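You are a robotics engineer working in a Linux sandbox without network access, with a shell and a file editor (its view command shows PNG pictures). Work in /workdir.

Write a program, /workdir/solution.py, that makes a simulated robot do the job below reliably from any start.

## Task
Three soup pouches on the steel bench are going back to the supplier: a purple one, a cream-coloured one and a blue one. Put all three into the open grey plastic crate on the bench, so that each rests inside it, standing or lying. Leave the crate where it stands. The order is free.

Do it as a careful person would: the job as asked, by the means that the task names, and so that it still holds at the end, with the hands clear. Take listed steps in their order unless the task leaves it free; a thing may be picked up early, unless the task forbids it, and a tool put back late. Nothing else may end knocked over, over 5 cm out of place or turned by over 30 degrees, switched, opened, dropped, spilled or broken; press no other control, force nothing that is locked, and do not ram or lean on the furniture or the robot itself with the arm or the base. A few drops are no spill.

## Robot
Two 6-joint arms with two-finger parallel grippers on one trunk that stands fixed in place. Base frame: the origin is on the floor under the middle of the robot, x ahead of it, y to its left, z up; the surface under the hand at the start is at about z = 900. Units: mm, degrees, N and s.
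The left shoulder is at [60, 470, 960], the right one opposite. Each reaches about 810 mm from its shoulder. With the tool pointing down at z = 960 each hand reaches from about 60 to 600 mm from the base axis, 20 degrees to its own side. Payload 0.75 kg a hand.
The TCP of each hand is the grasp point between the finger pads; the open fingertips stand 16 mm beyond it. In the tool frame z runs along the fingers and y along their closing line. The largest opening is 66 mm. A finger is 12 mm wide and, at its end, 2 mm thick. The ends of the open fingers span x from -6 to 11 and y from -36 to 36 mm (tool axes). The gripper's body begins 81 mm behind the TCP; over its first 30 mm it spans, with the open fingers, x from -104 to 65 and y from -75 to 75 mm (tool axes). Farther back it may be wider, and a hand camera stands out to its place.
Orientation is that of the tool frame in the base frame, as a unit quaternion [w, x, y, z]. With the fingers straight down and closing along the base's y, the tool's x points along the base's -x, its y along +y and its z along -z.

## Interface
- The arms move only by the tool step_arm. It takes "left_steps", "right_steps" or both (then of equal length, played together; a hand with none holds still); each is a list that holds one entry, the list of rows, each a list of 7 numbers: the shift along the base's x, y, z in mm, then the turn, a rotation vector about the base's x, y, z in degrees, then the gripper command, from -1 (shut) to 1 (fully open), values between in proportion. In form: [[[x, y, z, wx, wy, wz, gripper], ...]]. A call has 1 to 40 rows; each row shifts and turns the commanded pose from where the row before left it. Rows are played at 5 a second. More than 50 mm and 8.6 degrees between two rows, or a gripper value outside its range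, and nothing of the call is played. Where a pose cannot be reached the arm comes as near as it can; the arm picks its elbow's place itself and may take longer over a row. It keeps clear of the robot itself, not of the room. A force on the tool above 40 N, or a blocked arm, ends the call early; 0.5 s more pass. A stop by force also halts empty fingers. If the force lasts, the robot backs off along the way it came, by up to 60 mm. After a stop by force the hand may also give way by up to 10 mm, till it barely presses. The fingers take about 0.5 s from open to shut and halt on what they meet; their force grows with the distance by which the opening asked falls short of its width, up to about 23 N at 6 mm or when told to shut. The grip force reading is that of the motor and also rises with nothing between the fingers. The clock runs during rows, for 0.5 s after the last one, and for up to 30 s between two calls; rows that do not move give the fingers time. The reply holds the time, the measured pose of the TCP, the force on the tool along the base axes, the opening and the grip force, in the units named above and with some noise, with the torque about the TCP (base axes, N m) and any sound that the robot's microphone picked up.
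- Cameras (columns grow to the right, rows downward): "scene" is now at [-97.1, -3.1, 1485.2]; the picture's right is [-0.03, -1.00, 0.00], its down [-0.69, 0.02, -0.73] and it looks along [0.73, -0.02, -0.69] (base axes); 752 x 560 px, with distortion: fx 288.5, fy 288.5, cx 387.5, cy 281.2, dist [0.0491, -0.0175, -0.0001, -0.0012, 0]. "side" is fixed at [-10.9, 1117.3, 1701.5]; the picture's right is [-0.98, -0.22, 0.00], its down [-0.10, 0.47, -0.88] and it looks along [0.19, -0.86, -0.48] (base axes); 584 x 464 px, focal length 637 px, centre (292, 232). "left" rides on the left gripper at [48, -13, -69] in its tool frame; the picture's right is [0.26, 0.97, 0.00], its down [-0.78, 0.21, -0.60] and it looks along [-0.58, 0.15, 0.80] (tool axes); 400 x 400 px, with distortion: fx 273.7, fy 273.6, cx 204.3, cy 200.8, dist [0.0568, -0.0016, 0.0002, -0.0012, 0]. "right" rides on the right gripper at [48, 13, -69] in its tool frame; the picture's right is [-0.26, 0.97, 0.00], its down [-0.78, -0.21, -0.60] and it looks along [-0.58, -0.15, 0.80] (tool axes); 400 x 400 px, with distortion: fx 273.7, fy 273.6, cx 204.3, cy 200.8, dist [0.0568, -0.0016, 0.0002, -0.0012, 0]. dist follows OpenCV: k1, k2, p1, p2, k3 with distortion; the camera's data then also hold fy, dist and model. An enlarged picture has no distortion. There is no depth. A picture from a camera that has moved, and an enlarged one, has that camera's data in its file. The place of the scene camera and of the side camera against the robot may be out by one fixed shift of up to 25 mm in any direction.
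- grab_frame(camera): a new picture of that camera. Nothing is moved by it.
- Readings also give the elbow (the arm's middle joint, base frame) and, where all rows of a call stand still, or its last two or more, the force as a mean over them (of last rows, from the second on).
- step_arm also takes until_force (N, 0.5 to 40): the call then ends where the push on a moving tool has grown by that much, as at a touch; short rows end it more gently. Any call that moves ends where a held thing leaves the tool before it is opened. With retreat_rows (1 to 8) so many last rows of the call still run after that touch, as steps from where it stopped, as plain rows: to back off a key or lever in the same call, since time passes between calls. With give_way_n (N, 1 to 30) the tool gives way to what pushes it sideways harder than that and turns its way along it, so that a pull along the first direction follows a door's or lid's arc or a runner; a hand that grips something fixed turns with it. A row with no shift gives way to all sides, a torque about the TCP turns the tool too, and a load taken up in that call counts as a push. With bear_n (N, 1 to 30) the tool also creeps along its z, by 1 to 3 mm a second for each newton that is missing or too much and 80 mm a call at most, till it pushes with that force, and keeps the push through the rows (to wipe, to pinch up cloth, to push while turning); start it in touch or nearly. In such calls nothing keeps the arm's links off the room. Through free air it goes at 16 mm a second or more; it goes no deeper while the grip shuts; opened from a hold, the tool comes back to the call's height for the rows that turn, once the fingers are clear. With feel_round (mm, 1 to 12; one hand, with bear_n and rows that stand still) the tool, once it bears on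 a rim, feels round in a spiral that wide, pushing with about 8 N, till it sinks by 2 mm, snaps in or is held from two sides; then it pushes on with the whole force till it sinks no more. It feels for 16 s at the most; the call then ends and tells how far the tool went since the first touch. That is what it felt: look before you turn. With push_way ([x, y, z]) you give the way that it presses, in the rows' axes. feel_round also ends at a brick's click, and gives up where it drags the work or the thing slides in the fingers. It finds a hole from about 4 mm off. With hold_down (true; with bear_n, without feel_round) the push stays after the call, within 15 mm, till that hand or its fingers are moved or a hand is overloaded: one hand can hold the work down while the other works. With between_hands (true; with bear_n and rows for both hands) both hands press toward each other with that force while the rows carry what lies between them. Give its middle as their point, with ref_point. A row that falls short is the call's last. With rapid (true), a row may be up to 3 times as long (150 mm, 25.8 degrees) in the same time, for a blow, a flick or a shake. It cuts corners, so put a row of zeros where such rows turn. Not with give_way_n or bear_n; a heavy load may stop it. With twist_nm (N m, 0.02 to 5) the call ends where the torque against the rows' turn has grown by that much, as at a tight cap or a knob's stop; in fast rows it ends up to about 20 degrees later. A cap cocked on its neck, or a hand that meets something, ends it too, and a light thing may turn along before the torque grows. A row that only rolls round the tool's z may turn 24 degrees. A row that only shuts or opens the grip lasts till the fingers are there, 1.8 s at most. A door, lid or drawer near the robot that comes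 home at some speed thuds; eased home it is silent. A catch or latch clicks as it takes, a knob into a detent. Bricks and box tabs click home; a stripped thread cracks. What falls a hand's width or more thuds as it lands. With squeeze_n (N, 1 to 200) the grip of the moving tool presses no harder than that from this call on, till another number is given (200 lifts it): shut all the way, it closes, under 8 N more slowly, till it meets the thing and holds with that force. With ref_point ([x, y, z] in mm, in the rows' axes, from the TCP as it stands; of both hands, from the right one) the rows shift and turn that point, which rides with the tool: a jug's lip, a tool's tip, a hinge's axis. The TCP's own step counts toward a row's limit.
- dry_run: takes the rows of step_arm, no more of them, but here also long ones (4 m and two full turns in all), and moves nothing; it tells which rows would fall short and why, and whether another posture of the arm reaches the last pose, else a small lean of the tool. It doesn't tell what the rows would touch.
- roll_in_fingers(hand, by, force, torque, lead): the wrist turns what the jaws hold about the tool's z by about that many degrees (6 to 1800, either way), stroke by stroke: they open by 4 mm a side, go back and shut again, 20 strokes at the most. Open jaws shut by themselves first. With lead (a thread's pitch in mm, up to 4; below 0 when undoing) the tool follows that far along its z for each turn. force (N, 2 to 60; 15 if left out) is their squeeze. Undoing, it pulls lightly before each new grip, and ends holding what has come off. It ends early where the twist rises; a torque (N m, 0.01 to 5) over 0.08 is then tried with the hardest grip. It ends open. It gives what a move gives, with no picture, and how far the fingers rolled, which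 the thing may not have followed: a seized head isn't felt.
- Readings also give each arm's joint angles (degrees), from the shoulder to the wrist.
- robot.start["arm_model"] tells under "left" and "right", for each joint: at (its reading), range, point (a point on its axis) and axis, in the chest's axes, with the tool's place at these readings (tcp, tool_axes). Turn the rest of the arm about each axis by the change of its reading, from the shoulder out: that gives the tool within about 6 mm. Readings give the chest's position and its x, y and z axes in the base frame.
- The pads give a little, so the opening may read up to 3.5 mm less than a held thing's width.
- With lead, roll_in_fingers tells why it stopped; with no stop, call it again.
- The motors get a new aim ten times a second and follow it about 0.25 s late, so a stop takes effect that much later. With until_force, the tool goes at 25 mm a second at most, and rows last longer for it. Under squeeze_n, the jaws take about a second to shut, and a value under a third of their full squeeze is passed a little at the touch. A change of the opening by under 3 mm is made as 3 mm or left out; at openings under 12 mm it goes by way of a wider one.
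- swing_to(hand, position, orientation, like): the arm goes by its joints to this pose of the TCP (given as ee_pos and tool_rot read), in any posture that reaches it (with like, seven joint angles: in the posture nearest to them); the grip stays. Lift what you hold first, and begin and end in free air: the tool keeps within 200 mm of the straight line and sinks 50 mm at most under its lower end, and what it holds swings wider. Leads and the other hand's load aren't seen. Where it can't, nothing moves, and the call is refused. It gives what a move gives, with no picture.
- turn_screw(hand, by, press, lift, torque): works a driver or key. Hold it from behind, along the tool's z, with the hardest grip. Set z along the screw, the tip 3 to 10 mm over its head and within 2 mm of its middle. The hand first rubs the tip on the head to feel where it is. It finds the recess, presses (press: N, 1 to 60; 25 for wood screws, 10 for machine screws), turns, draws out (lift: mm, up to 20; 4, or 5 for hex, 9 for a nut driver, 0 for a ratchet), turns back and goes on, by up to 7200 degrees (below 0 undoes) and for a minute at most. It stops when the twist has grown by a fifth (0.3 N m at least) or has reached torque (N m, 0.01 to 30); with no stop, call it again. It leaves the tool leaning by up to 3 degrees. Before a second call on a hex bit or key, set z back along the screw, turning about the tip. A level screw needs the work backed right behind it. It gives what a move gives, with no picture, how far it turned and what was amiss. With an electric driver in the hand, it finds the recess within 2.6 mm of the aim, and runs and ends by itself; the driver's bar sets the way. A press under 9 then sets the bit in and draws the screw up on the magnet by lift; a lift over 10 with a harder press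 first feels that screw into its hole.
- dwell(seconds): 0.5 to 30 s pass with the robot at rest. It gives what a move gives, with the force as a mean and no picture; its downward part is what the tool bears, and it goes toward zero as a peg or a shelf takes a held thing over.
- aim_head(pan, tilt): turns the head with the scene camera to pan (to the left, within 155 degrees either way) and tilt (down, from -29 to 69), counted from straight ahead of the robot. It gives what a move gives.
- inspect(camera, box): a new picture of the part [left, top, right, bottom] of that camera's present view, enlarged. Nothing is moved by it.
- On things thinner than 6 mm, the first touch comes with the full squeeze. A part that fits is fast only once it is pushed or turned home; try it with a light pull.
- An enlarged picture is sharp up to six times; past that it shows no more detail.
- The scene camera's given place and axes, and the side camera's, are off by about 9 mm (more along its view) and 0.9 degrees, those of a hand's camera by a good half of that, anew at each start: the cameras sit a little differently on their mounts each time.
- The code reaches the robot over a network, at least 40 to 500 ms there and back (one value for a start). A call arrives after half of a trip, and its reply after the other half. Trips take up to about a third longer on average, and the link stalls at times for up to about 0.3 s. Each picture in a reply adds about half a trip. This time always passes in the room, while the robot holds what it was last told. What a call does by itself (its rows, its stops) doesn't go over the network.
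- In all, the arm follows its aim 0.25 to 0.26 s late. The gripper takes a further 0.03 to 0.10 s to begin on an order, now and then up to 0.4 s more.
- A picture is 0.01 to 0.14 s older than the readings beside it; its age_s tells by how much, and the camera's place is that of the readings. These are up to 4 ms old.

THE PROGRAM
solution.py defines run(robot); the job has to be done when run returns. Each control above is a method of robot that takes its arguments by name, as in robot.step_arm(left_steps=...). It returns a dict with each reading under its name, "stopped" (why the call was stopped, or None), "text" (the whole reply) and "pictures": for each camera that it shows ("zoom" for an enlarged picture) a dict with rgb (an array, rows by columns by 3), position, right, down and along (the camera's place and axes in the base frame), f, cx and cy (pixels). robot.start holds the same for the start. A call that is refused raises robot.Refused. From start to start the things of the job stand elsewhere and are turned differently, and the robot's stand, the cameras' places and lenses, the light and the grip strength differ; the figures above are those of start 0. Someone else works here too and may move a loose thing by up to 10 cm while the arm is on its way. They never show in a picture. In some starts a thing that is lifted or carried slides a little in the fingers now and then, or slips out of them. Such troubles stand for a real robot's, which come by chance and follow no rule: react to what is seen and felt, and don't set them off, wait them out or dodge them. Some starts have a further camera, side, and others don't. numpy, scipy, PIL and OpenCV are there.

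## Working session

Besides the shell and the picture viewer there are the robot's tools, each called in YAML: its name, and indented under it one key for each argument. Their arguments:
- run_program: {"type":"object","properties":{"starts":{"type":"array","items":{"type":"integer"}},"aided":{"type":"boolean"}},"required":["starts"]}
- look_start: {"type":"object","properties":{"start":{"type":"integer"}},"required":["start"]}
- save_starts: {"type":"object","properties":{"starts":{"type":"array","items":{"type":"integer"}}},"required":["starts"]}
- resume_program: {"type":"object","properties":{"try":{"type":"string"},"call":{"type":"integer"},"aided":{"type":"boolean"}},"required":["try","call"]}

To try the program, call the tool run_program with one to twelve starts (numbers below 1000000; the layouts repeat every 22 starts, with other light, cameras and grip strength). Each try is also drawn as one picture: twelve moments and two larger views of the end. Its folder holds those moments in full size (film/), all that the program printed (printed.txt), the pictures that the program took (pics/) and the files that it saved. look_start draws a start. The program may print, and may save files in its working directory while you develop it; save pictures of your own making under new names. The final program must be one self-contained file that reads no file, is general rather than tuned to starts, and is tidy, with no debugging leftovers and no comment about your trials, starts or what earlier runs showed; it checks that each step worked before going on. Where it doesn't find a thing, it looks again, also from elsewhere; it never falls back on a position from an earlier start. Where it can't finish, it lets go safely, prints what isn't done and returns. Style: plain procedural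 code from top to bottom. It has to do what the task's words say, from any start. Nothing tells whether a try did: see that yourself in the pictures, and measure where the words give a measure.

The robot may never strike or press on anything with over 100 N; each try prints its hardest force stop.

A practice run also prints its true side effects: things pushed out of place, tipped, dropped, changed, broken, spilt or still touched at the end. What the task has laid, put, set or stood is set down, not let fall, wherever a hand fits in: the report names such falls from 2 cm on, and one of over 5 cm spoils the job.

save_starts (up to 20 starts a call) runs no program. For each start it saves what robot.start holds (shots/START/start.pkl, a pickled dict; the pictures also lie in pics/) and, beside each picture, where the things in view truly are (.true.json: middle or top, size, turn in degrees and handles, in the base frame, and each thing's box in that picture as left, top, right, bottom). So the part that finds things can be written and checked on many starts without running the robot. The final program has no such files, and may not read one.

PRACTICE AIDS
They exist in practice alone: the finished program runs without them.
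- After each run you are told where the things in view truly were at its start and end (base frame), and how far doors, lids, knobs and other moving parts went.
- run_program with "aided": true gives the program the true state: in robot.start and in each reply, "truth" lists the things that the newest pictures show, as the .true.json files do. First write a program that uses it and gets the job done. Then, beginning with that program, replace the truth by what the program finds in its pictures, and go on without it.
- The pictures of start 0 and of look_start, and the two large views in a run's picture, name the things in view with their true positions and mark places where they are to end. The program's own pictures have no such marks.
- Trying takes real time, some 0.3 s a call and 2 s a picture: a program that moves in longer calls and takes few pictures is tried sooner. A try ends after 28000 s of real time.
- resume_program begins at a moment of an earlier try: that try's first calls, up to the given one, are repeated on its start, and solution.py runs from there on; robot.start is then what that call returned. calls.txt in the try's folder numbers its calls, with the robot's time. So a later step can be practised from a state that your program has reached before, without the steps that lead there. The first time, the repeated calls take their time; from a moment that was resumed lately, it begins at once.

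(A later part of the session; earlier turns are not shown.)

run_program:
  starts: [5,17,18]
  aided: true

```text
start 5: the program ran to its end; ended at 185 s after 114 calls; force stops 0; side effects: none; picture: runs/023_start5/film.png
truly, at the start (base frame, mm): pepper bisque pouch middle [425.0, 223.0, 1000.0], turned -176.0 degrees; returns crate middle [434.0, -59.0, 985.0], turned -179.0 degrees; spinach soup pouch middle [479.0, -343.0, 1000.0], turned -6.0 degrees; broccoli soup pouch middle [389.0, 349.0, 993.0], turned -156.0 degrees; thermometer key middle [580.0, 470.0, 919.0], slid to -0.0 (shut 0.0, open 2.0); sponge middle [578.0, -440.0, 916.0]; probe thermometer middle [580.0, 380.0, 909.0], turned -90.0 degrees; tub lid middle [595.0, 620.0, 904.0], turned -90.0 degrees; printer switch middle [670.0, 430.0, 918.0], turned to -24.0 degrees (shut -24.0, open 24.0); feed key middle [699.0, 445.0, 954.0], slid to -0.0 (shut 0.0, open 2.0)
truly, at the end (base frame, mm): pepper bisque pouch middle [425.0, 223.0, 1000.0], turned -176.0 degrees; returns crate middle [434.0, -59.0, 985.0], turned -179.0 degrees; spinach soup pouch middle [438.0, -332.0, 1000.0], turned -8.0 degrees; broccoli soup pouch middle [389.0, 349.0, 993.0], turned -156.0 degrees; sponge middle [578.0, -440.0, 916.0]; soup kettle heat dial middle [668.0, -270.0, 952.0], turned to 140.0 degrees (shut 210.0, open 0.0); soup kettle lid middle [843.0, -270.0, 1225.0], turned -90.0 degrees; soup kettle middle [843.0, -270.0, 1050.0], turned -90.0 degrees
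truly, parts that move: thermometer key slides from 0 (shut) to 2 (open) mm: -0 at the start, -0 to -0 on the way, -0 at the end; printer switch turns from -24 (shut) to 24 (open) degrees: -24 at the start, -24 to -24 on the way, -24 at the end; feed key slides from 0 (shut) to 2 (open) mm: -0 at the start, -0 to -0 on the way, -0 at the end; soup kettle heat dial turns from 210 (shut) to 0 (open) degrees: 140 at the start, 140 to 140 on the way, 140 at the end
c 68 0 L13:t0 a-1 f134 w19 | L14:t1 a0 f135 w19 | L32:t19 a10 f149 w19 | L48:t13 a7 f143 w18 | L60:t25 a12 f149 w18 | L72:t36 a15 f150 w18 | L59:t24 a12 f148 w18 | L47:t12 a7 f143 w18 | L35:t1 a0 f132 w18
c 68 -8 L15:t1 a7 f132 w19 | L15:t0 a6 f133 w19 | L33:t2 a7 f130 w18 | L48:t15 a14 f140 w18 | L60:t27 a18 f143 w18 | L72:t38 a20 f140 w18 | L59:t25 a18 f143 w18 | L48:t14 a14 f140 w18 | L35:t2 a9 f132 w18
c 68 -15 L14:t0 a14 f133 w19 | L14:t1 a14 f134 w19 | L33:t2 a14 f133 w18 | L48:t14 a22 f139 w18 | L60:t26 a25 f141 w18 | L72:t37 a26 f136 w18 | L59:t24 a25 f140 w18 | L47:t13 a22 f138 w18 | L36:t1 a16 f131 w18
c 63 -5 L19:t1 a5 f134 w18 | L19:t1 a5 f134 w18 | L33:t14 a13 f144 w18 | L48:t14 a13 f142 w18 | L60:t26 a17 f145 w18 | L72:t37 a19 f144 w18 | L59:t25 a17 f145 w18 | L47:t13 a12 f141 w18 | L35:t1 a7 f132 w18

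start 17: the program ran to its end; ended at 197 s after 106 calls; force stops 1, the hardest at 40 N; side effects: none; picture: runs/023_start17/film.png
truly, at the start (base frame, mm): pepper bisque pouch middle [438.0, 265.0, 1000.0], turned 2.0 degrees; returns crate middle [491.0, -54.0, 985.0], turned 11.0 degrees; spinach soup pouch middle [411.0, -451.0, 1000.0], turned -39.0 degrees; broccoli soup pouch middle [383.0, 379.0, 993.0], turned 52.0 degrees; thermometer key middle [630.0, 470.0, 919.0], slid to -0.0 (shut 0.0, open 2.0); sponge middle [628.0, -440.0, 916.0]; probe thermometer middle [630.0, 380.0, 909.0], turned -90.0 degrees
truly, at the end (base frame, mm): pepper bisque pouch middle [438.0, 265.0, 1000.0], turned 2.0 degrees; returns crate middle [491.0, -54.0, 985.0], turned 11.0 degrees; spinach soup pouch middle [398.0, -424.0, 1000.0], turned -33.0 degrees; broccoli soup pouch middle [383.0, 379.0, 993.0], turned 52.0 degrees; sponge middle [628.0, -440.0, 916.0]; soup kettle heat dial middle [718.0, -270.0, 952.0], turned to 140.0 degrees (shut 210.0, open 0.0)
truly, parts that move: thermometer key slides from 0 (shut) to 2 (open) mm: -0 at the start, -0 to -0 on the way, -0 at the end; soup kettle heat dial turns from 210 (shut) to 0 (open) degrees: 140 at the start, 140 to 140 on the way, 140 at the end
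c 68 0 L15:t1 a0 f133 w19 | L15:t0 a0 f132 w19 | L34:t5 a3 f139 w19 | L49:t15 a9 f147 w19 | L61:t27 a14 f151 w19 | L73:t38 a19 f150 w19 | L59:t25 a13 f151 w19 | L48:t14 a8 f146 w19 | L36:t2 a2 f135 w19
c 68 -8 L14:t0 a10 f132 w19 | L15:t4 a8 f139 w19 | L34:t1 a11 f134 w19 | L48:t14 a18 f144 w19 | L61:t26 a24 f147 w19 | L73:t38 a27 f144 w19 | L59:t24 a23 f148 w19 | L48:t13 a18 f144 w19 | L35:t1 a12 f135 w19
c 68 -15 L15:t1 a13 f130 w20 | L15:t7 a9 f142 w19 | L33:t2 a14 f133 w19 | L49:t17 a22 f142 w19 | L61:t29 a26 f143 w19 | L73:t41 a28 f138 w19 | L59:t27 a25 f143 w19 | L47:t16 a20 f141 w19 | L35:t4 a16 f134 w19
c 63 -5 L20:t2 a4 f134 w19 | L20:t2 a3 f133 w19 | L34:t2 a4 f134 w19 | L49:t15 a12 f147 w19 | L61:t26 a17 f150 w19 | L73:t38 a22 f149 w19 | L59:t25 a16 f151 w19 | L47:t13 a12 f146 w19 | L36:t2 a5 f135 w19

start 18: the program ran to its end; ended at 199 s after 108 calls; force stops 0; side effects: none; picture: runs/023_start18/film.png
truly, at the start (base frame, mm): pepper bisque pouch middle [338.0, 165.0, 1000.0], turned -99.0 degrees; returns crate middle [371.0, -100.0, 985.0], turned -179.0 degrees; spinach soup pouch middle [348.0, -441.0, 1000.0], turned -37.0 degrees; broccoli soup pouch middle [403.0, 372.0, 993.0], turned -139.0 degrees; thermometer key middle [530.0, 470.0, 919.0], slid to -0.0 (shut 0.0, open 2.0); sponge middle [528.0, -440.0, 916.0]; probe thermometer middle [530.0, 380.0, 909.0], turned -90.0 degrees; tub lid middle [545.0, 620.0, 904.0], turned -90.0 degrees; printer switch middle [620.0, 430.0, 918.0], turned to -24.0 degrees (shut -24.0, open 24.0); feed key middle [649.0, 445.0, 954.0], slid to -0.0 (shut 0.0, open 2.0); print key middle [649.0, 515.0, 954.0], slid to -0.0 (shut 0.0, open 2.0)
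truly, at the end (base frame, mm): pepper bisque pouch middle [338.0, 165.0, 1000.0], turned -99.0 degrees; returns crate middle [371.0, -100.0, 985.0], turned -179.0 degrees; spinach soup pouch middle [347.0, -435.0, 1000.0], turned -32.0 degrees; broccoli soup pouch middle [403.0, 372.0, 993.0], turned -139.0 degrees; sponge middle [528.0, -440.0, 916.0]
truly, parts that move: thermometer key slides from 0 (shut) to 2 (open) mm: -0 at the start, -0 to -0 on the way, -0 at the end; printer switch turns from -24 (shut) to 24 (open) degrees: -24 at the start, -24 to -24 on the way, -24 at the end; feed key slides from 0 (shut) to 2 (open) mm: -0 at the start, -0 to -0 on the way, -0 at the end; print key slides from 0 (shut) to 2 (open) mm: -0 at the start, -0 to -0 on the way, -0 at the end
c 68 0 L15:t0 a-1 f128 w22 | L15:t0 a0 f128 w22 | L34:t13 a7 f146 w22 | L49:t28 a13 f153 w22 | L61:t31 a17 f155 w22 | L73:t43 a22 f151 w21 | L60:t30 a16 f155 w21 | L48:t18 a11 f151 w21 | L36:t6 a3 f141 w21
c 68 -8 L14:t1 a7 f132 w21 | L15:t1 a8 f132 w21 | L34:t2 a10 f138 w20 | L49:t16 a19 f150 w20 | L61:t28 a25 f153 w20 | L73:t40 a30 f150 w20 | L59:t26 a24 f153 w20 | L48:t14 a18 f149 w20 | L36:t3 a11 f139 w20
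c 68 -15 L14:t0 a15 f132 w20 | L15:t13 a8 f152 w20 | L34:t2 a17 f137 w20 | L49:t16 a25 f149 w20 | L61:t28 a32 f151 w20 | L73:t40 a37 f145 w20 | L60:t26 a31 f151 w20 | L48:t14 a25 f148 w20 | L36:t3 a19 f139 w20
c 63 -5 L20:t0 a5 f134 w20 | L20:t0 a5 f134 w20 | L34:t2 a6 f140 w20 | L49:t14 a16 f152 w20 | L61:t26 a22 f157 w20 | L73:t38 a28 f155 w20 | L60:t25 a22 f156 w20 | L48:t13 a15 f150 w20 | L36:t1 a7 f139 w20
```

```bash
cd /workdir/dev && ls && cat p1_head.py && cat p2_vision.py
```

```text
D.pkl
W0.pkl
W20.pkl
a.png
aided_main.py
bak
base.py
build.sh
bx.sh
c0.py
c1.py
c2.py
c3.py
ed.py
hooks.py
k0.py
k1.py
k2.py
k3.py
logm.py
m0.png
m1.png
m2.png
m3.png
mont.py
o1.txt
o2.txt
old_p1.py
old_p3.py
p1_head.py
p2_vision.py
p3_motion.py
p4_main.py
plan_test.py
pnp.py
q1.py
q2.py
q3.py
reach.py
t_plan.py
t_scene.py
truth.py
v0.py
wid.py
x_drop.py
x_grip.py
x_lean.py
x_lift.py
x_lift2.py
x_lift3.py
x_lift4.py
"""Stands the three soup pouches in the crate, one by one.

The scene camera finds the crate and the pouches, and a hand's camera sights each pouch from close by.
A pouch is pinched below the middle of its top seam. It hangs upright from the fingertips while the
tool leans in the pouch's plane, which gives the arm the reach to get over the crate's rim.

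Lengths are in mm and angles in radians, all in the base frame.
A hand's pose is [x, y, z, heading, lean]: the place of the fingertips, the compass direction that
the tool leans toward, and its angle from straight down.
A pouch's place is [x, y, z, yaw, pitch, roll], taken at the middle of its foot.
The crate's place is [x, y, yaw].
"""
import cv2
import numpy as np
from scipy.optimize import differential_evolution
from scipy.spatial.transform import Rotation

DEG = np.pi / 180
BENCH = 900.0
POUCH_SIZE = {"purple": (160.0, 200.0), "cream": (160.0, 200.0), "blue": (130.0, 186.0)}  # length, height
POUCH_COLOUR = {"purple": (1.35, 1, 1.68), "cream": (1.105, 1, 0.77), "blue": (0.64, 1, 1.65)}  # R : G : B
POUCH_THICKNESS = 58.0
POUCH_TAPER = 0.25  # thickness gained for each mm below the top seam
CRATE_OUTER = np.array([200.0, 150.0])  # half sizes at the rim
CRATE_INNER = np.array([190.0, 140.0])
CRATE_POST = 20.0  # in each inner corner
CRATE_FLOOR = BENCH + 12
CRATE_RIM = BENCH + 170

TIP = 14.0  # the fingers touch a pouch this far beyond the TCP
GRIP_DEPTH = 53.0  # below the pouch's top edge
PICK_LEAN = 20 * DEG
SET_LEAN = 48 * DEG
RIM_MARGIN = 34.0
LIFT = GRIP_DEPTH + 19  # the fingertips are then clear above a standing pouch
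HOVER = 35.0  # from this height on a pouch is lowered by feel
STRETCH_LEFT = 32.0  # an arm that is straighter reads its own friction as a large force
SAG = 12.0  # how far a loaded arm may hang below its command
OPEN, SHUT = 1.0, -1.0
HEAD_TILT = 45


# ---------------------------------------------------------------- geometry

def wrap(angle, period=2 * np.pi):
    return (angle + period / 2) % period - period / 2


def direction(heading):
    return np.stack([np.cos(heading), np.sin(heading)], -1)


def flat_axes(yaw):
    """Rows: the directions ahead and to the left."""
    return np.array([direction(yaw), direction(yaw + np.pi / 2)])


def in_crate_axes(crate, points):
    return (points[..., :2] - crate[:2]) @ flat_axes(crate[2]).T


def over_crate(crate, points):
    return (abs(in_crate_axes(crate, points)) < CRATE_INNER).all(-1)


def placed(points, places):
    """The points of a thing's own frame, once for each of its places [x, y, z, yaw, pitch, roll]."""
    axes = Rotation.from_euler("ZYX", places[:, 3:]).as_matrix()
    return points @ axes.transpose(0, 2, 1) + places[:, None, :3]


def search(cost, bounds, rounds, seed=0):
    """The least of a cost that takes many candidates at once, one to a row."""
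    found = differential_evolution(lambda v: cost(np.atleast_2d(v.T)), bounds, popsize=10, maxiter=rounds, tol=1e-4,
                                   vectorized=True, updating="deferred", polish=False, seed=seed)
    return found.x


def refine(score, span, rounds):
    """The change within +-span that scores best, and that score."""
    span = np.maximum(span, 1e-9)
    change = search(lambda v: -score(v), list(zip(-span, span)), rounds)
    return change, score(change[None])[0]


def best_of(fits):
    return max(fits, key=lambda fit: fit[1])


# ---------------------------------------------------------------- cameras

def camera_axes(picture):
    return np.array([picture["right"], picture["down"], picture["along"]])


def project(picture, points):
    x, y, depth = np.moveaxis((points - picture["position"]) @ camera_axes(picture).T, -1, 0)
    x, y = x / np.maximum(depth, 10), y / np.maximum(depth, 10)
    k1, k2, p1, p2, k3 = picture.get("dist", np.zeros(5))
    r2 = np.minimum(x * x + y * y, 3)
    radial = 1 + r2 * (k1 + r2 * (k2 + r2 * k3))
    u = x * radial + 2 * p1 * x * y + p2 * (r2 + 2 * x * x)
    v = y * radial + 2 * p2 * x * y + p1 * (r2 + 2 * y * y)
    return np.stack([picture["cx"] + picture["f"] * u, picture["cy"] + picture.get("fy", picture["f"]) * v], -1)


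def pixels_per_mm(picture, point):
    return picture["f"] / max((point - picture["position"]) @ picture["along"], 50)


def sample(image, pixels):
    return cv2.remap(image, pixels.astype(np.float32), None, cv2.INTER_LINEAR, borderMode=cv2.BORDER_REPLICATE)


def top_view(picture, image, height, yaw, cell):
    """The image as seen from above on a level plane over the bench, and the place of each of its cells."""
    steps = np.arange(-720, 720, cell, dtype=float)
    grid = np.stack(np.meshgrid(steps, steps), -1) @ flat_axes(yaw) + [420, 0]
    return sample(image, project(picture, np.insert(grid, 2, height, axis=-1))), grid


def corrected(picture, mount):
    """A picture of the scene camera with the error of its mount taken out."""
    right, down, along = mount["turn"] @ camera_axes(picture)
    return {**picture, "position": picture["position"] + mount["shift"], "right": right, "down": down, "along": along}


def close_up(robot, world, point, radius):
    """An enlarged picture of what lies round the point, as the head now stands."""
    view = world["picture"]
    size = np.array(view["rgb"].shape[1::-1])
    half = np.minimum(radius * pixels_per_mm(view, point) * size / size[1], size / 2)
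    middle = np.clip(project(view, point), half, size - half)
    box = [int(edge) for edge in (*(middle - half), *(middle + half))]
    return corrected(robot.inspect(camera="scene", box=box)["pictures"]["zoom"], world["mount"])


# ---------------------------------------------------------------- finding the crate

def brightness(picture):
    return np.log(picture["rgb"].mean(2, dtype=np.float32) + 20)


def rim_guesses(picture, scales):
    """Likely [x, y, yaw, scale] of the crate's bright rim, as seen on the plane where it ought to be."""
    cell, image, found = 3, brightness(picture), []
    for yaw in np.arange(0, 180, 2) * DEG:
        view, grid = top_view(picture, image, CRATE_RIM, yaw, cell)
        bands = []
        for across, run in ((view, 85), (view.T, 115)):
            across = cv2.blur(across, (2, 7))
            ridge = np.tanh((2 * across - np.roll(across, 3, 1) - np.roll(across, -3, 1)) / 0.08)
            bands.append(cv2.blur(cv2.dilate(ridge, np.ones((1, 2))), (1, run)))
        for scale in scales:
            long, short = np.round((CRATE_OUTER + CRATE_INNER) / 2 * scale / cell).astype(int)
            sides = np.array([np.roll(bands[0], long, 1), np.roll(bands[0], -long, 1),
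                              np.roll(bands[1].T, short, 0), np.roll(bands[1].T, -short, 0)])
            score = sides.mean(0) + sides.min(0)
            best = np.unravel_index(score.argmax(), score.shape)
            found.append([score[best], *grid[best], yaw, scale])
    found, guesses = np.array(sorted(found, reverse=True))[:, 1:], []
    while len(guesses) < 8:
        guesses.append(found[0])
        found = found[(abs(found - found[0]) > [8, 8, 3 * DEG, 0.02]).any(1)]
    return guesses


def square_edges(middle, half, height, shares):
    """Pairs of points just outside and just inside the edges of a level rectangle."""
    return [[[*(middle + normal * (half + step) + normal[::-1] * half * share), height] for step in (2.5, -2.5)]
            for normal in np.array([[1, 0], [-1, 0], [0, 1], [0, -1]]) for share in shares]


def fit_crate(picture, guess, calibrate):
    """Fits the rim and the floor's holes; gives [x, y, z, yaw, pitch, roll] of the rim's middle and a score up to 1.

    The height and the slant are left free only to calibrate the camera.
    """
    shares = np.linspace(-0.88, 0.88, 25)
    rim = square_edges(0, CRATE_OUTER, 0, shares) + square_edges(0, CRATE_INNER, 0, shares)
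    holes = [pair for x in np.arange(-3.5, 4) * 42.8 for y in np.arange(-2, 3) * 47.7
             for pair in square_edges(np.array([x, y]), 12.8, CRATE_FLOOR - CRATE_RIM, [0])]
    holes, guess = np.array(holes), np.array(guess)
    eye = np.append(flat_axes(guess[3]) @ (picture["position"] - guess[:3])[:2], picture["position"][2] - guess[2])
    at_rim = holes[:, 0] + (eye - holes[:, 0]) * holes[:, 0, 2:] / (holes[:, 0, 2:] - eye[2])
    points = np.concatenate([rim, holes[(abs(at_rim[:, :2]) < CRATE_INNER - 4).all(1)]]).reshape(-1, 3)
    image = cv2.GaussianBlur(brightness(picture), None, 0.6)
    ray = (guess[:3] - picture["position"]) / (guess[2] - picture["position"][2])

    def places(changes):
        return guess + changes + changes[:, 2:3] * [*ray[:2], 0, 0, 0, 0]

    def score(changes):
        values = sample(image, project(picture, placed(points, places(changes))))
        outer, inner, floor = np.split(np.tanh((values[:, ::2] - values[:, 1::2]) / 0.1), [100, 200], axis=1)
        return (abs(outer).mean(1) + inner.mean(1) + floor.sum(1) / (floor.shape[1] + 10)) / 3

    change, best = refine(score, [8, 8, 12 * calibrate, 2.5 * DEG, 2.2 * DEG * calibrate, 2.2 * DEG * calibrate], 70)
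    return places(change[None])[0], best


def calibrate_scene_camera(picture):
    """The mount's error, from the crate's known size and from its standing level on the bench; None without a crate."""
    eye, fits = picture["position"], []
    for x, y, yaw, scale in rim_guesses(picture, np.arange(0.89, 1.11, 0.015)):
        fits.append(fit_crate(picture, [*(eye + ([x, y, CRATE_RIM] - eye) / scale), yaw, 0, 0], True))
    for _ in range(2):
        fits.append(fit_crate(picture, best_of(fits)[0], True))
    place, score = best_of(fits)
    note("calibration", score=score)  # DEV
    if score < 0.7:
        return None
    level = (Rotation.from_euler("Z", place[3]) * Rotation.from_euler("ZYX", place[3:]).inv()).as_matrix()
    middle, axes = eye + level @ (place[:3] - eye), camera_axes(picture)
    mount = {"turn": axes @ level.T @ np.linalg.inv(axes), "shift": np.array([0, 0, CRATE_RIM - middle[2]]), "sightings": 0}
    return {"mount": mount, "crate": np.array([*middle[:2], place[3]]), "pouches": {}}


def find_crate(picture, last):
    """The crate's place, tried first where it last stood; None if it isn't seen."""
    fits = [fit_crate(picture, [*last[:2], CRATE_RIM, last[2], 0, 0], False)]
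    if fits[0][1] < 0.62:
        fits += [fit_crate(picture, [x, y, CRATE_RIM, yaw, 0, 0], False) for x, y, yaw, _ in rim_guesses(picture, [1])]
    place, score = best_of(fits)
    note("crate", score=score, crate=place)  # DEV
    return place[[0, 1, 3]] if score > 0.45 else None


# ---------------------------------------------------------------- finding a pouch

def pouch_shape(name):
    """Points on a pouch: lens-shaped at the foot, tapering to the top seam."""
    length, height = POUCH_SIZE[name]
    levels = [(0, 0.9, 1), (0.25, 0.92, 1.04), (0.45, 0.94, 0.89), (0.65, 0.97, 0.65), (1, 1, 0)]
    return np.array([[x * long * length / 2, side * thick * POUCH_THICKNESS / 2 * (1 - abs(x) ** 2.4) ** 0.8, up * height]
                     for up, long, thick in levels for side in (-1, 1)
                     for x in (-1, -0.9, -0.75, -0.5, -0.25, 0, 0.25, 0.5, 0.75, 0.9, 1)])


def colour_likeness(picture, name):
    """From 0 to 1 for each pixel, with the colour cast of the mostly grey room taken out."""
    rgb = cv2.GaussianBlur(picture["rgb"].astype(np.float32), None, 0.7) + 12
    lit = (rgb[..., 1] >= min(70, np.median(rgb[..., 1]))) & (rgb.max(-1) <= max(255, np.median(rgb.max(-1))))
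    rgb /= np.median((rgb / rgb[..., 1:2])[lit], 0)
    tint = rgb / rgb.mean(-1, keepdims=True) - 1
    wanted = np.array(POUCH_COLOUR[name]) / np.mean(POUCH_COLOUR[name]) - 1
    strength = tint @ wanted / (wanted @ wanted)
    stray = np.linalg.norm(tint - strength[..., None] * wanted, axis=-1)
    stray /= 0.02 + 0.2 * abs(strength) * np.linalg.norm(wanted)
    return np.float32(np.clip(np.minimum((strength - 0.1) / 0.4, (1.5 - strength) * 4), 0, 1) * np.exp(-stray ** 4 / 2))


def outline(pixels):
    """Evenly spaced points round the pixels' hull, the outward normals there, and the hull's length."""
    corners = cv2.convexHull(pixels.astype(np.float32))[:, 0]
    sides = np.roll(corners, -1, 0) - corners
    lengths = np.hypot(*sides.T) + 1e-6
    ends = np.cumsum(lengths)
    marks = (np.arange(96) + 0.5) / 96 * ends[-1]
    side = np.searchsorted(ends, marks)
    along = sides[side] / lengths[side, None]
    return corners[side] + along * (marks - ends[side] + lengths[side])[:, None], along[:, ::-1] * [1, -1], ends[-1]


def outline_scorer(picture, name, near):
    """A function that tells how well the pouch's outline fits the picture's colours and edges at each of many places."""
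    shape, scale = pouch_shape(name), pixels_per_mm(picture, near[:3] + [0, 0, 100])
    likeness = colour_likeness(picture, name)
    colours = [(cv2.GaussianBlur(likeness, None, blur * scale), 1.3 * blur * scale) for blur in (2, 6)]
    blur = max(0.8 * scale, 0.7)
    tones = cv2.GaussianBlur(np.log(picture["rgb"].astype(np.float32) + 20), None, blur)

    def score(places):
        points, normals, length = map(np.array, zip(*map(outline, project(picture, placed(shape, places)))))

        def step(image, way):
            return sample(image, points - way) - sample(image, points + way)

        colour = sum(step(image, reach * normals) for image, reach in colours) / 2
        across = np.linalg.norm(step(tones, 1.6 * blur * normals), axis=-1)
        along = np.linalg.norm(step(tones, 1.6 * blur * normals[..., ::-1] * [1, -1]), axis=-1)
        edge = np.maximum(across - along, 0) / (across + 0.12)
        return (colour + edge).mean(1) * np.sqrt(length / scale / 600)

    return score


def is_lying(places):
    return abs(places[..., 5]) > 45 * DEG


def pouch_middle(name, place):
    return placed(np.array([[0, 0, POUCH_SIZE[name][1] / 2]]), place[None])[0, 0]


def resting(places, crate):
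    """The places, brought down on the bench or the crate's floor."""
    places = places.copy()
    places[:, 2] = np.where(over_crate(crate, places), CRATE_FLOOR, BENCH) + is_lying(places) * POUCH_THICKNESS / 2
    return places


def fit_resting_pouch(score, crate, guess, reach, turn):
    """The best place near the guess and its score, marked down if lying, as any flat patch looks much like that."""
    change, best = refine(lambda v: score(resting(guess + v, crate)), [reach, reach, 0, turn, 0, 0], 50)
    return resting(guess + change[None], crate)[0], best - 0.15 * is_lying(guess)


def check_pouch(robot, world, name, guess):
    """The resting pouch's place near the guess, from an enlarged picture, and its score."""
    picture = close_up(robot, world, pouch_middle(name, guess), 170)
    fit = fit_resting_pouch(outline_scorer(picture, name, guess), world["crate"], guess, 40, 15 * DEG)
    note("check", name=name, pic=picture, guess=guess, place=fit[0], score=fit[1])  # DEV
    return fit


def search_pouch(world, name, last):
    """The likeliest place of the pouch, tried at the largest patches of its colour; or None.

    One that was seen before may have been moved or have fallen: it is sought round its last place and the crate.
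    """
    picture, crate = world["picture"], world["crate"]
    likeness = np.pad(colour_likeness(picture, name)[1:-1, 1:-1], 1)
    view, grid = top_view(picture, likeness, BENCH + 70, 0, 6)
    if last is None:
        region = abs(grid[..., 0] - 420) < 330
    else:
        region = np.linalg.norm(grid[..., None, :] - [last[:2], crate[:2]], axis=-1).min(-1) < 330
    view = cv2.GaussianBlur(view * region, None, 6)
    peaks = np.argwhere((view == cv2.dilate(view, np.ones((17, 17)))) & (view > 0.03))
    fits = []
    for peak in sorted(map(tuple, peaks), key=lambda peak: -view[peak])[:3]:
        score = outline_scorer(picture, name, np.append(grid[peak], BENCH))
        guesses = [[*grid[peak], BENCH, yaw, 0, 0] for yaw in np.arange(0, 180, 60) * DEG]
        if last is not None:
            guesses += [[*(grid[peak] + 70 * direction(yaw + np.pi / 2)), BENCH, yaw, 0, 95 * DEG]
                        for yaw in np.arange(0, 360, 60) * DEG]
        fits += [fit_resting_pouch(score, crate, np.array(guess), 100, 35 * DEG) for guess in guesses]
    return best_of(fits)[0] if fits else None


def fit_pouch_by_hand(picture, name, place, tips, spread):
    """How the pouch differs from the place, with its pitch and roll taken as turns about the fingertips; and a score."""
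    score = outline_scorer(picture, name, place)

    def likely(changes):
        places = place + changes
        slant = Rotation.from_euler("ZYX", places[:, 3:]) * Rotation.from_euler("Z", -places[:, 3:4])
        places[:, :3] = tips + slant.apply(places[:, :3] - tips)
        return score(places) - 0.01 * ((changes / spread) ** 2).sum(1)

    return refine(likely, 3 * np.array(spread), 150)
```

```bash
cd /workdir/dev && cat p3_motion.py
```

```text
# ---------------------------------------------------------------- moving an arm

def tool_frame(pose):
    """TCP and tool axes of a hand's pose."""
    out, up, lean = np.append(direction(pose[3]), 0), np.array([0, 0, 1.0]), pose[4]
    z = np.sin(lean) * out - np.cos(lean) * up
    x = -np.cos(lean) * out - np.sin(lean) * up
    return pose[:3] - TIP * z, np.column_stack([x, np.cross(z, x), z])


def hand_pose(tcp, axes):
    """The inverse of tool_frame."""
    heading = np.arctan2(-axes[0, 1], axes[1, 1])
    lean = np.arctan2(axes[:2, 2] @ direction(heading), -axes[2, 2])
    return np.array([*(tcp + TIP * axes[:, 2]), heading, lean])


def upward(pose, by):
    return pose + [0, 0, by, 0, 0]


def told(arm):
    return hand_pose(*arm["told"])


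def read_frame(reply, hand):
    w, x, y, z = reply[hand + "_tool_rot"]
    return np.array(reply[hand + "_ee_pos"], float), Rotation.from_quat([x, y, z, w]).as_matrix()


def new_arm(start, hand):
    """The arm's build and what it was last told and last read."""
    joints = np.array(start["arm_model"][hand]["point"], float)
    frame = read_frame(start, hand)
    return {"hand": hand,
            "shoulder": np.array(start["chest position"]) + joints[1],
            "upper": np.linalg.norm(joints[3] - joints[1]),
            "fore": np.linalg.norm(joints[5] - joints[3]),
            "palm": np.linalg.norm(start["arm_model"][hand]["tcp"] - joints[5]) + TIP,
            "told": frame, "grip": OPEN,
            "pose": hand_pose(*frame), "width": start[hand + "_gripper_width"]}


def spaced(way, step):
    """Poses along the way, at most a step apart and closer together toward both ends."""
    way = np.array(way, float)
    way[:, 3] = np.unwrap(way[:, 3])
    legs = np.diff(way, axis=0)
    spans = np.linalg.norm(legs[:, :3], axis=1) + 310 * np.linalg.norm(legs[:, 3:], axis=1) + 1e-6
    ramp = min(3, int(spans.sum() / step))
    count = int(np.ceil(spans.sum() / step)) + ramp
    speeds = np.minimum(np.arange(1, count + 1), np.arange(count, 0, -1)).clip(max=ramp + 1)
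    marks = spans.sum() * np.cumsum(speeds) / speeds.sum()
    return np.column_stack([np.interp(marks, np.append(0, np.cumsum(spans)), column) for column in way.T])


def move(robot, arm, poses, grip=None, step=35.0):
    """Takes the hand through the poses, easing in and out. False if it was stopped on the way."""
    hand = arm["hand"]
    if grip is not None:
        arm["grip"] = grip
    rows = []
    tcp, axes = arm["told"]
    for next_tcp, next_axes in map(tool_frame, spaced([told(arm), *poses], step)):
        turn = Rotation.from_matrix(next_axes @ axes.T).as_rotvec(degrees=True)
        rows.append([*map(float, next_tcp - tcp), *map(float, turn), float(arm["grip"])])
        tcp, axes = next_tcp, next_axes
    rows += [[0.0] * 6 + [float(arm["grip"])]] * (1 if grip is None else 4)
    arm["told"] = tcp, axes
    for first in range(0, len(rows), 40):
        reply = robot.step_arm(**{hand + "_steps": [rows[first:first + 40]]})
        frame = read_frame(reply, hand)
        arm["pose"], arm["width"] = hand_pose(*frame), reply[hand + "_gripper_width"]
        note("move", arm=arm, reply=reply)  # DEV
        if reply["stopped"]:
            arm["told"] = frame
            return False
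    return True


def set_grip(robot, arm, grip):
    return move(robot, arm, [told(arm)], grip)


def settle(robot, arm, pose, within=3.0):
    """Makes up for the soft joints, till the readings agree with the pose."""
    for _ in range(3):
        error = np.append(pose[:3] - arm["pose"][:3], [0, 0])
        if np.linalg.norm(error) < within:
            break
        if not move(robot, arm, [told(arm) + np.clip(error, -15, 15)]):
            return False
    return True


# ---------------------------------------------------------------- reach and clearance

def arm_posture(arm, poses):
    """Elbow and wrist at the poses, and the reach to spare (below 0: out of reach)."""
    lean = poses[..., 4:5]
    tool = np.concatenate([np.sin(lean) * direction(poses[..., 3]), -np.cos(lean)], -1)
    wrist = poses[..., :3] - arm["palm"] * tool
    span = wrist + [0, 0, SAG] - arm["shoulder"]
    length = np.linalg.norm(span, axis=-1)
    bearing = np.arctan2(span[..., 1], span[..., 0])
    bend = (arm["upper"] ** 2 + length ** 2 - arm["fore"] ** 2) / (2 * arm["upper"] * length)
    rise = np.arcsin(span[..., 2] / length) + np.arccos(np.clip(bend, -1, 1))
    upper = arm["upper"] * np.concatenate([np.cos(rise)[..., None] * direction(bearing), np.sin(rise)[..., None]], -1)
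    fore = (span - upper) / np.linalg.norm(span - upper, axis=-1, keepdims=True)
    wrist_bend = np.arccos(np.clip(np.sum(fore * tool, -1), -1, 1))
    spare = np.min([arm["upper"] + arm["fore"] - STRETCH_LEFT - length,
                    300 * (122 * DEG - wrist_bend),
                    300 * (wrist_bend - 15 * DEG),
                    300 * (150 * DEG - abs(wrap(poses[..., 3] - bearing))),
                    np.hypot(span[..., 0], span[..., 1]) - 60], axis=0)
    return arm["shoulder"] + upper, wrist, spare


def within_reach(arm, pose):
    """The pose, leaning a little more if the arm would be too straight for it."""
    poses = pose + np.outer(np.arange(13), [0, 0, 0, 0, DEG])
    return poses[np.minimum(arm_posture(arm, poses)[2], 0).argmax()]


def columns(poses, parts):
    """Parts [ahead, aside, up, radius] about the poses, as upright columns [x, y, z, radius].

    What an arm moves is taken to reach upward from z, and what rests on the bench downward from it.
    """
    ahead, aside, up, radius = np.moveaxis(parts, -1, 0)
    x, y, z, heading = (poses[..., k, None] for k in range(4))
    return np.stack(np.broadcast_arrays(x + ahead * np.cos(heading) - aside * np.sin(heading),
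                                        y + ahead * np.sin(heading) + aside * np.cos(heading),
                                        z + up, radius), -1)


def pouch_columns(name, poses, up, swing=0.0):
    """An upright pouch at the poses, with room for its foot to swing."""
    ahead = np.linspace(-1, 1, 5) * (POUCH_SIZE[name][0] / 2 - 10 + swing)
    return columns(poses, np.column_stack([ahead, np.zeros(5), np.full(5, up), [10, 24, 29, 24, 10]]))


def resting_columns(name, place):
    length, height = POUCH_SIZE[name]
    if not is_lying(place):
        return pouch_columns(name, place, height)
    return columns(place, np.array([[ahead, -aside, POUCH_THICKNESS / 2, 22] for aside in np.linspace(18, height - 18, 5)
                                    for ahead in np.linspace(-1, 1, 4) * (length / 2 - 18)]))


def obstacles(world, but):
    return {name: resting_columns(name, place) for name, place in world["pouches"].items() if name != but}


def hang(name):
    """How far a pouch's foot is below the fingertips."""
    return POUCH_SIZE[name][1] - GRIP_DEPTH


def arm_columns(arm, poses):
    """Fingers, rail, hand camera and links of the arm at the poses."""
    under, aside, back, radius = np.array([[0, -33, 10, 10], [0, 33, 10, 10], [28, -58, 110, 20],
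                                           [28, 0, 110, 20], [28, 58, 110, 20], [55, 0, 95, 14]], float).T
    lean = poses[..., 4:5]
    parts = np.broadcast_arrays(-back * np.sin(lean) - under * np.cos(lean), aside,
                                back * np.cos(lean) - under * np.sin(lean) - radius, radius)
    elbow, wrist, _ = arm_posture(arm, poses)
    links = np.stack([(arm["shoulder"] + elbow) / 2, elbow, (2 * elbow + wrist) / 3, (elbow + 2 * wrist) / 3, wrist], -2)
    links = np.concatenate([links - [0, 0, 40], np.full(links.shape[:-1] + (1,), 35.0)], -1)
    return np.concatenate([columns(poses, np.stack(parts, -1)), links], -2)


def gap(aside, above):
    return np.where((aside > 0) & (above > 0), np.hypot(aside, above), np.maximum(aside, above))


def clearance(parts, crate, pouches):
    """Least distance from the moving columns to the crate's walls and to the columns of resting pouches."""
    local = abs(in_crate_axes(crate, parts))
    outside, inside = local - CRATE_OUTER, CRATE_INNER - local
    inside = np.minimum(inside.min(-1), (inside.sum(-1) - 2 * CRATE_POST) / np.sqrt(2))
    aside = np.maximum(gap(outside[..., 0], outside[..., 1]), inside) - parts[..., 3]
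    least = gap(aside, parts[..., 2] - CRATE_RIM).min(-1)
    for body in pouches.values():
        x, y, above, _ = np.moveaxis(parts[..., None, :] - body[..., None, :, :], -1, 0)
        aside = np.hypot(x, y) - parts[..., None, 3] - body[..., None, :, 3]
        least = np.minimum(least, gap(aside, above).min((-1, -2)))
    return least


# ---------------------------------------------------------------- planning

def bearing_of(arm, point):
    return np.arctan2(*(point[:2] - arm["shoulder"][:2])[::-1])


def plan_pick(arm, name, place, world):
    """The pose that grips the standing pouch; None if it is out of reach."""
    poses = np.array([[*place[:2], BENCH + hang(name), heading, lean]
                      for heading in wrap(place[3] + np.array([0, np.pi])) for lean in np.arange(0, 46, 5) * DEG])
    spare = np.minimum(arm_posture(arm, poses)[2], arm_posture(arm, upward(poses, LIFT))[2])
    room = clearance(arm_columns(arm, poses), world["crate"], obstacles(world, name))
    best = np.argmin(10 * np.maximum(-spare, 0) + 3 * np.maximum(15 - room, 0)
                     + 40 * abs(poses[:, 4] - PICK_LEAN) + 15 * abs(wrap(poses[:, 3] - bearing_of(arm, place))))
    return poses[best] if spare[best] > -25 else None


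def plan_looks(arm, name, place, pick, world):
    """Poses from which the hand's camera sees the pouch at a slant, as edge-on its colour pales; best first."""
    turn, lean = (grid.ravel() * DEG for grid in np.meshgrid([-85, -70, -55, -42, 42, 55, 70, 85], [0, 8, 16, 24, 32]))
    height, out = BENCH + 240, direction(pick[3] + turn)
    eye_up, eye_back = 83 * np.cos(lean) - 48 * np.sin(lean), 83 * np.sin(lean) + 48 * np.cos(lean)
    distance = (height + eye_up - BENCH - 110) * np.tan(lean + 28 * DEG)
    poses = np.column_stack([place[:2] - (distance - eye_back)[:, None] * out, np.full(len(out), height), pick[3] + turn, lean])
    eyes = np.column_stack([place[:2] - distance[:, None] * out, height + eye_up, np.zeros(len(out))])
    others = obstacles(world, name)
    cost = (10 * np.maximum(-arm_posture(arm, poses)[2], 0) + 40 * lean + 15 * abs(turn)
            + 3 * np.maximum(20 - clearance(arm_columns(arm, poses), world["crate"], others), 0))
    for target in pouch_columns(name, place, 20) * [1, 1, 1, 0]:
        rays = target + np.linspace(0.1, 0.8, 12)[:, None] * (eyes[:, None] - target)
        cost += 8 * (clearance(rays, world["crate"], others) < 0)
    sides = [np.flatnonzero(side)[cost[side].argmin()] for side in (turn < 0, turn > 0)]
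    return [poses[k] for k in sorted(sides, key=lambda k: cost[k]) if cost[k] < cost.min() + 100]


def slot_poses(name, slots):
    """The poses over the rim and on the crate's floor for slots [x, y, heading, lean, x and y of the way in]."""
    down = np.insert(slots[..., :4], 2, CRATE_FLOOR + hang(name), axis=-1)
    over = np.insert(slots[..., :4], 2, CRATE_RIM + RIM_MARGIN + hang(name), axis=-1)
    over[..., :2] -= slots[..., 4:]
    down[..., 4] = np.minimum(down[..., 4] - 6 * DEG, SET_LEAN)
    return over, down


def plan_slots(jobs, world):
    """Shares out the crate among the jobs (arm, name), in their order; gives the first one's poses and its room."""
    crate, resting_now = world["crate"], obstacles(world, None)

    def judge(candidates):
        pouches, rooms, effort = dict(resting_now), [], 0
        for k, (arm, name) in enumerate(jobs):
            slot = candidates[:, 6 * k:6 * k + 6]
            pouches.pop(name)
            over, down = slot_poses(name, slot)
            for pose in (over, down):
                body = pouch_columns(name, pose, 0, swing=8)
                body[..., 2] = CRATE_FLOOR
                inside = (CRATE_INNER - abs(in_crate_axes(crate, body))).min(-1) - body[..., 3]
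                rooms.append(np.minimum(inside.min(-1), clearance(body, crate, pouches)))
            for pose in (over, upward(down, HOVER)):
                effort += 5 * np.maximum(-arm_posture(arm, pose)[2], 0)
            rooms.append(clearance(arm_columns(arm, down), crate, pouches) + 25)
            effort += 25 * np.maximum(slot[:, 3] - 58 * DEG, 0) + 4 * abs(slot[:, 3] - 50 * DEG)
            effort += 0.04 * np.hypot(slot[:, 4], slot[:, 5])
            pouches[name] = pouch_columns(name, down, GRIP_DEPTH)
        rooms = np.array(rooms)
        return effort + 8 * np.log(np.exp(-np.minimum(rooms, 60) / 8).sum(0)), rooms[:2].min(0)

    bounds = []
    for arm, _ in jobs:
        bearing = bearing_of(arm, crate)
        bounds += [(crate[0] - 170, crate[0] + 170), (crate[1] - 170, crate[1] + 170),
                   (bearing - 50 * DEG, bearing + 50 * DEG), (36 * DEG, 76 * DEG), (-100, 100), (-100, 100)]
    plans = np.array([search(lambda v: judge(v)[0], bounds, 300, seed) for seed in range(3)])
    costs, rooms = judge(plans)
    return *slot_poses(jobs[0][1], plans[costs.argmin(), :6]), rooms[costs.argmin()]


def plan_carry(arm, name, start, goal, world):
    """Two poses and the goal: a way from the start that keeps the pouch and the arm clear and within reach."""
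    goal = np.array([*goal[:3], start[3] + wrap(goal[3] - start[3]), goal[4]])
    share, others = np.linspace(0, 1, 9)[1:, None], obstacles(world, name)

    def cost(candidates):
        first, second = candidates[:, None, :5], candidates[:, None, 5:]
        way = np.concatenate([start + share * (first - start), first + share * (second - first),
                              second + share * (goal - second)], 1)
        parts = np.concatenate([pouch_columns(name, way, -hang(name)), arm_columns(arm, way)], -2)
        crowding = np.maximum(46 - clearance(parts, world["crate"], others), 0) ** 2 / 40
        legs = np.diff(way, axis=1, prepend=np.broadcast_to(start, (len(way), 1, 5)))
        lengths = np.linalg.norm(legs * [1, 1, 1, 80, 120], axis=-1)
        backing = np.maximum(min(start[0], goal[0]) - way[..., 0], 0)
        return ((lengths * (1 + crowding / 2 + backing / 40)).sum(1) + 8 * crowding.max(1)
                + 30 * np.maximum(-arm_posture(arm, way)[2], 0).max(1))

    low = np.minimum(start, goal) - [120, 80, 0, 50 * DEG, 0]
    high = np.maximum(start, goal) + [20, 80, 55, 50 * DEG, 1 * DEG]
    best = search(cost, list(zip(low, high)) * 2, 120)
    return [best[:5], best[5:], goal]
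```

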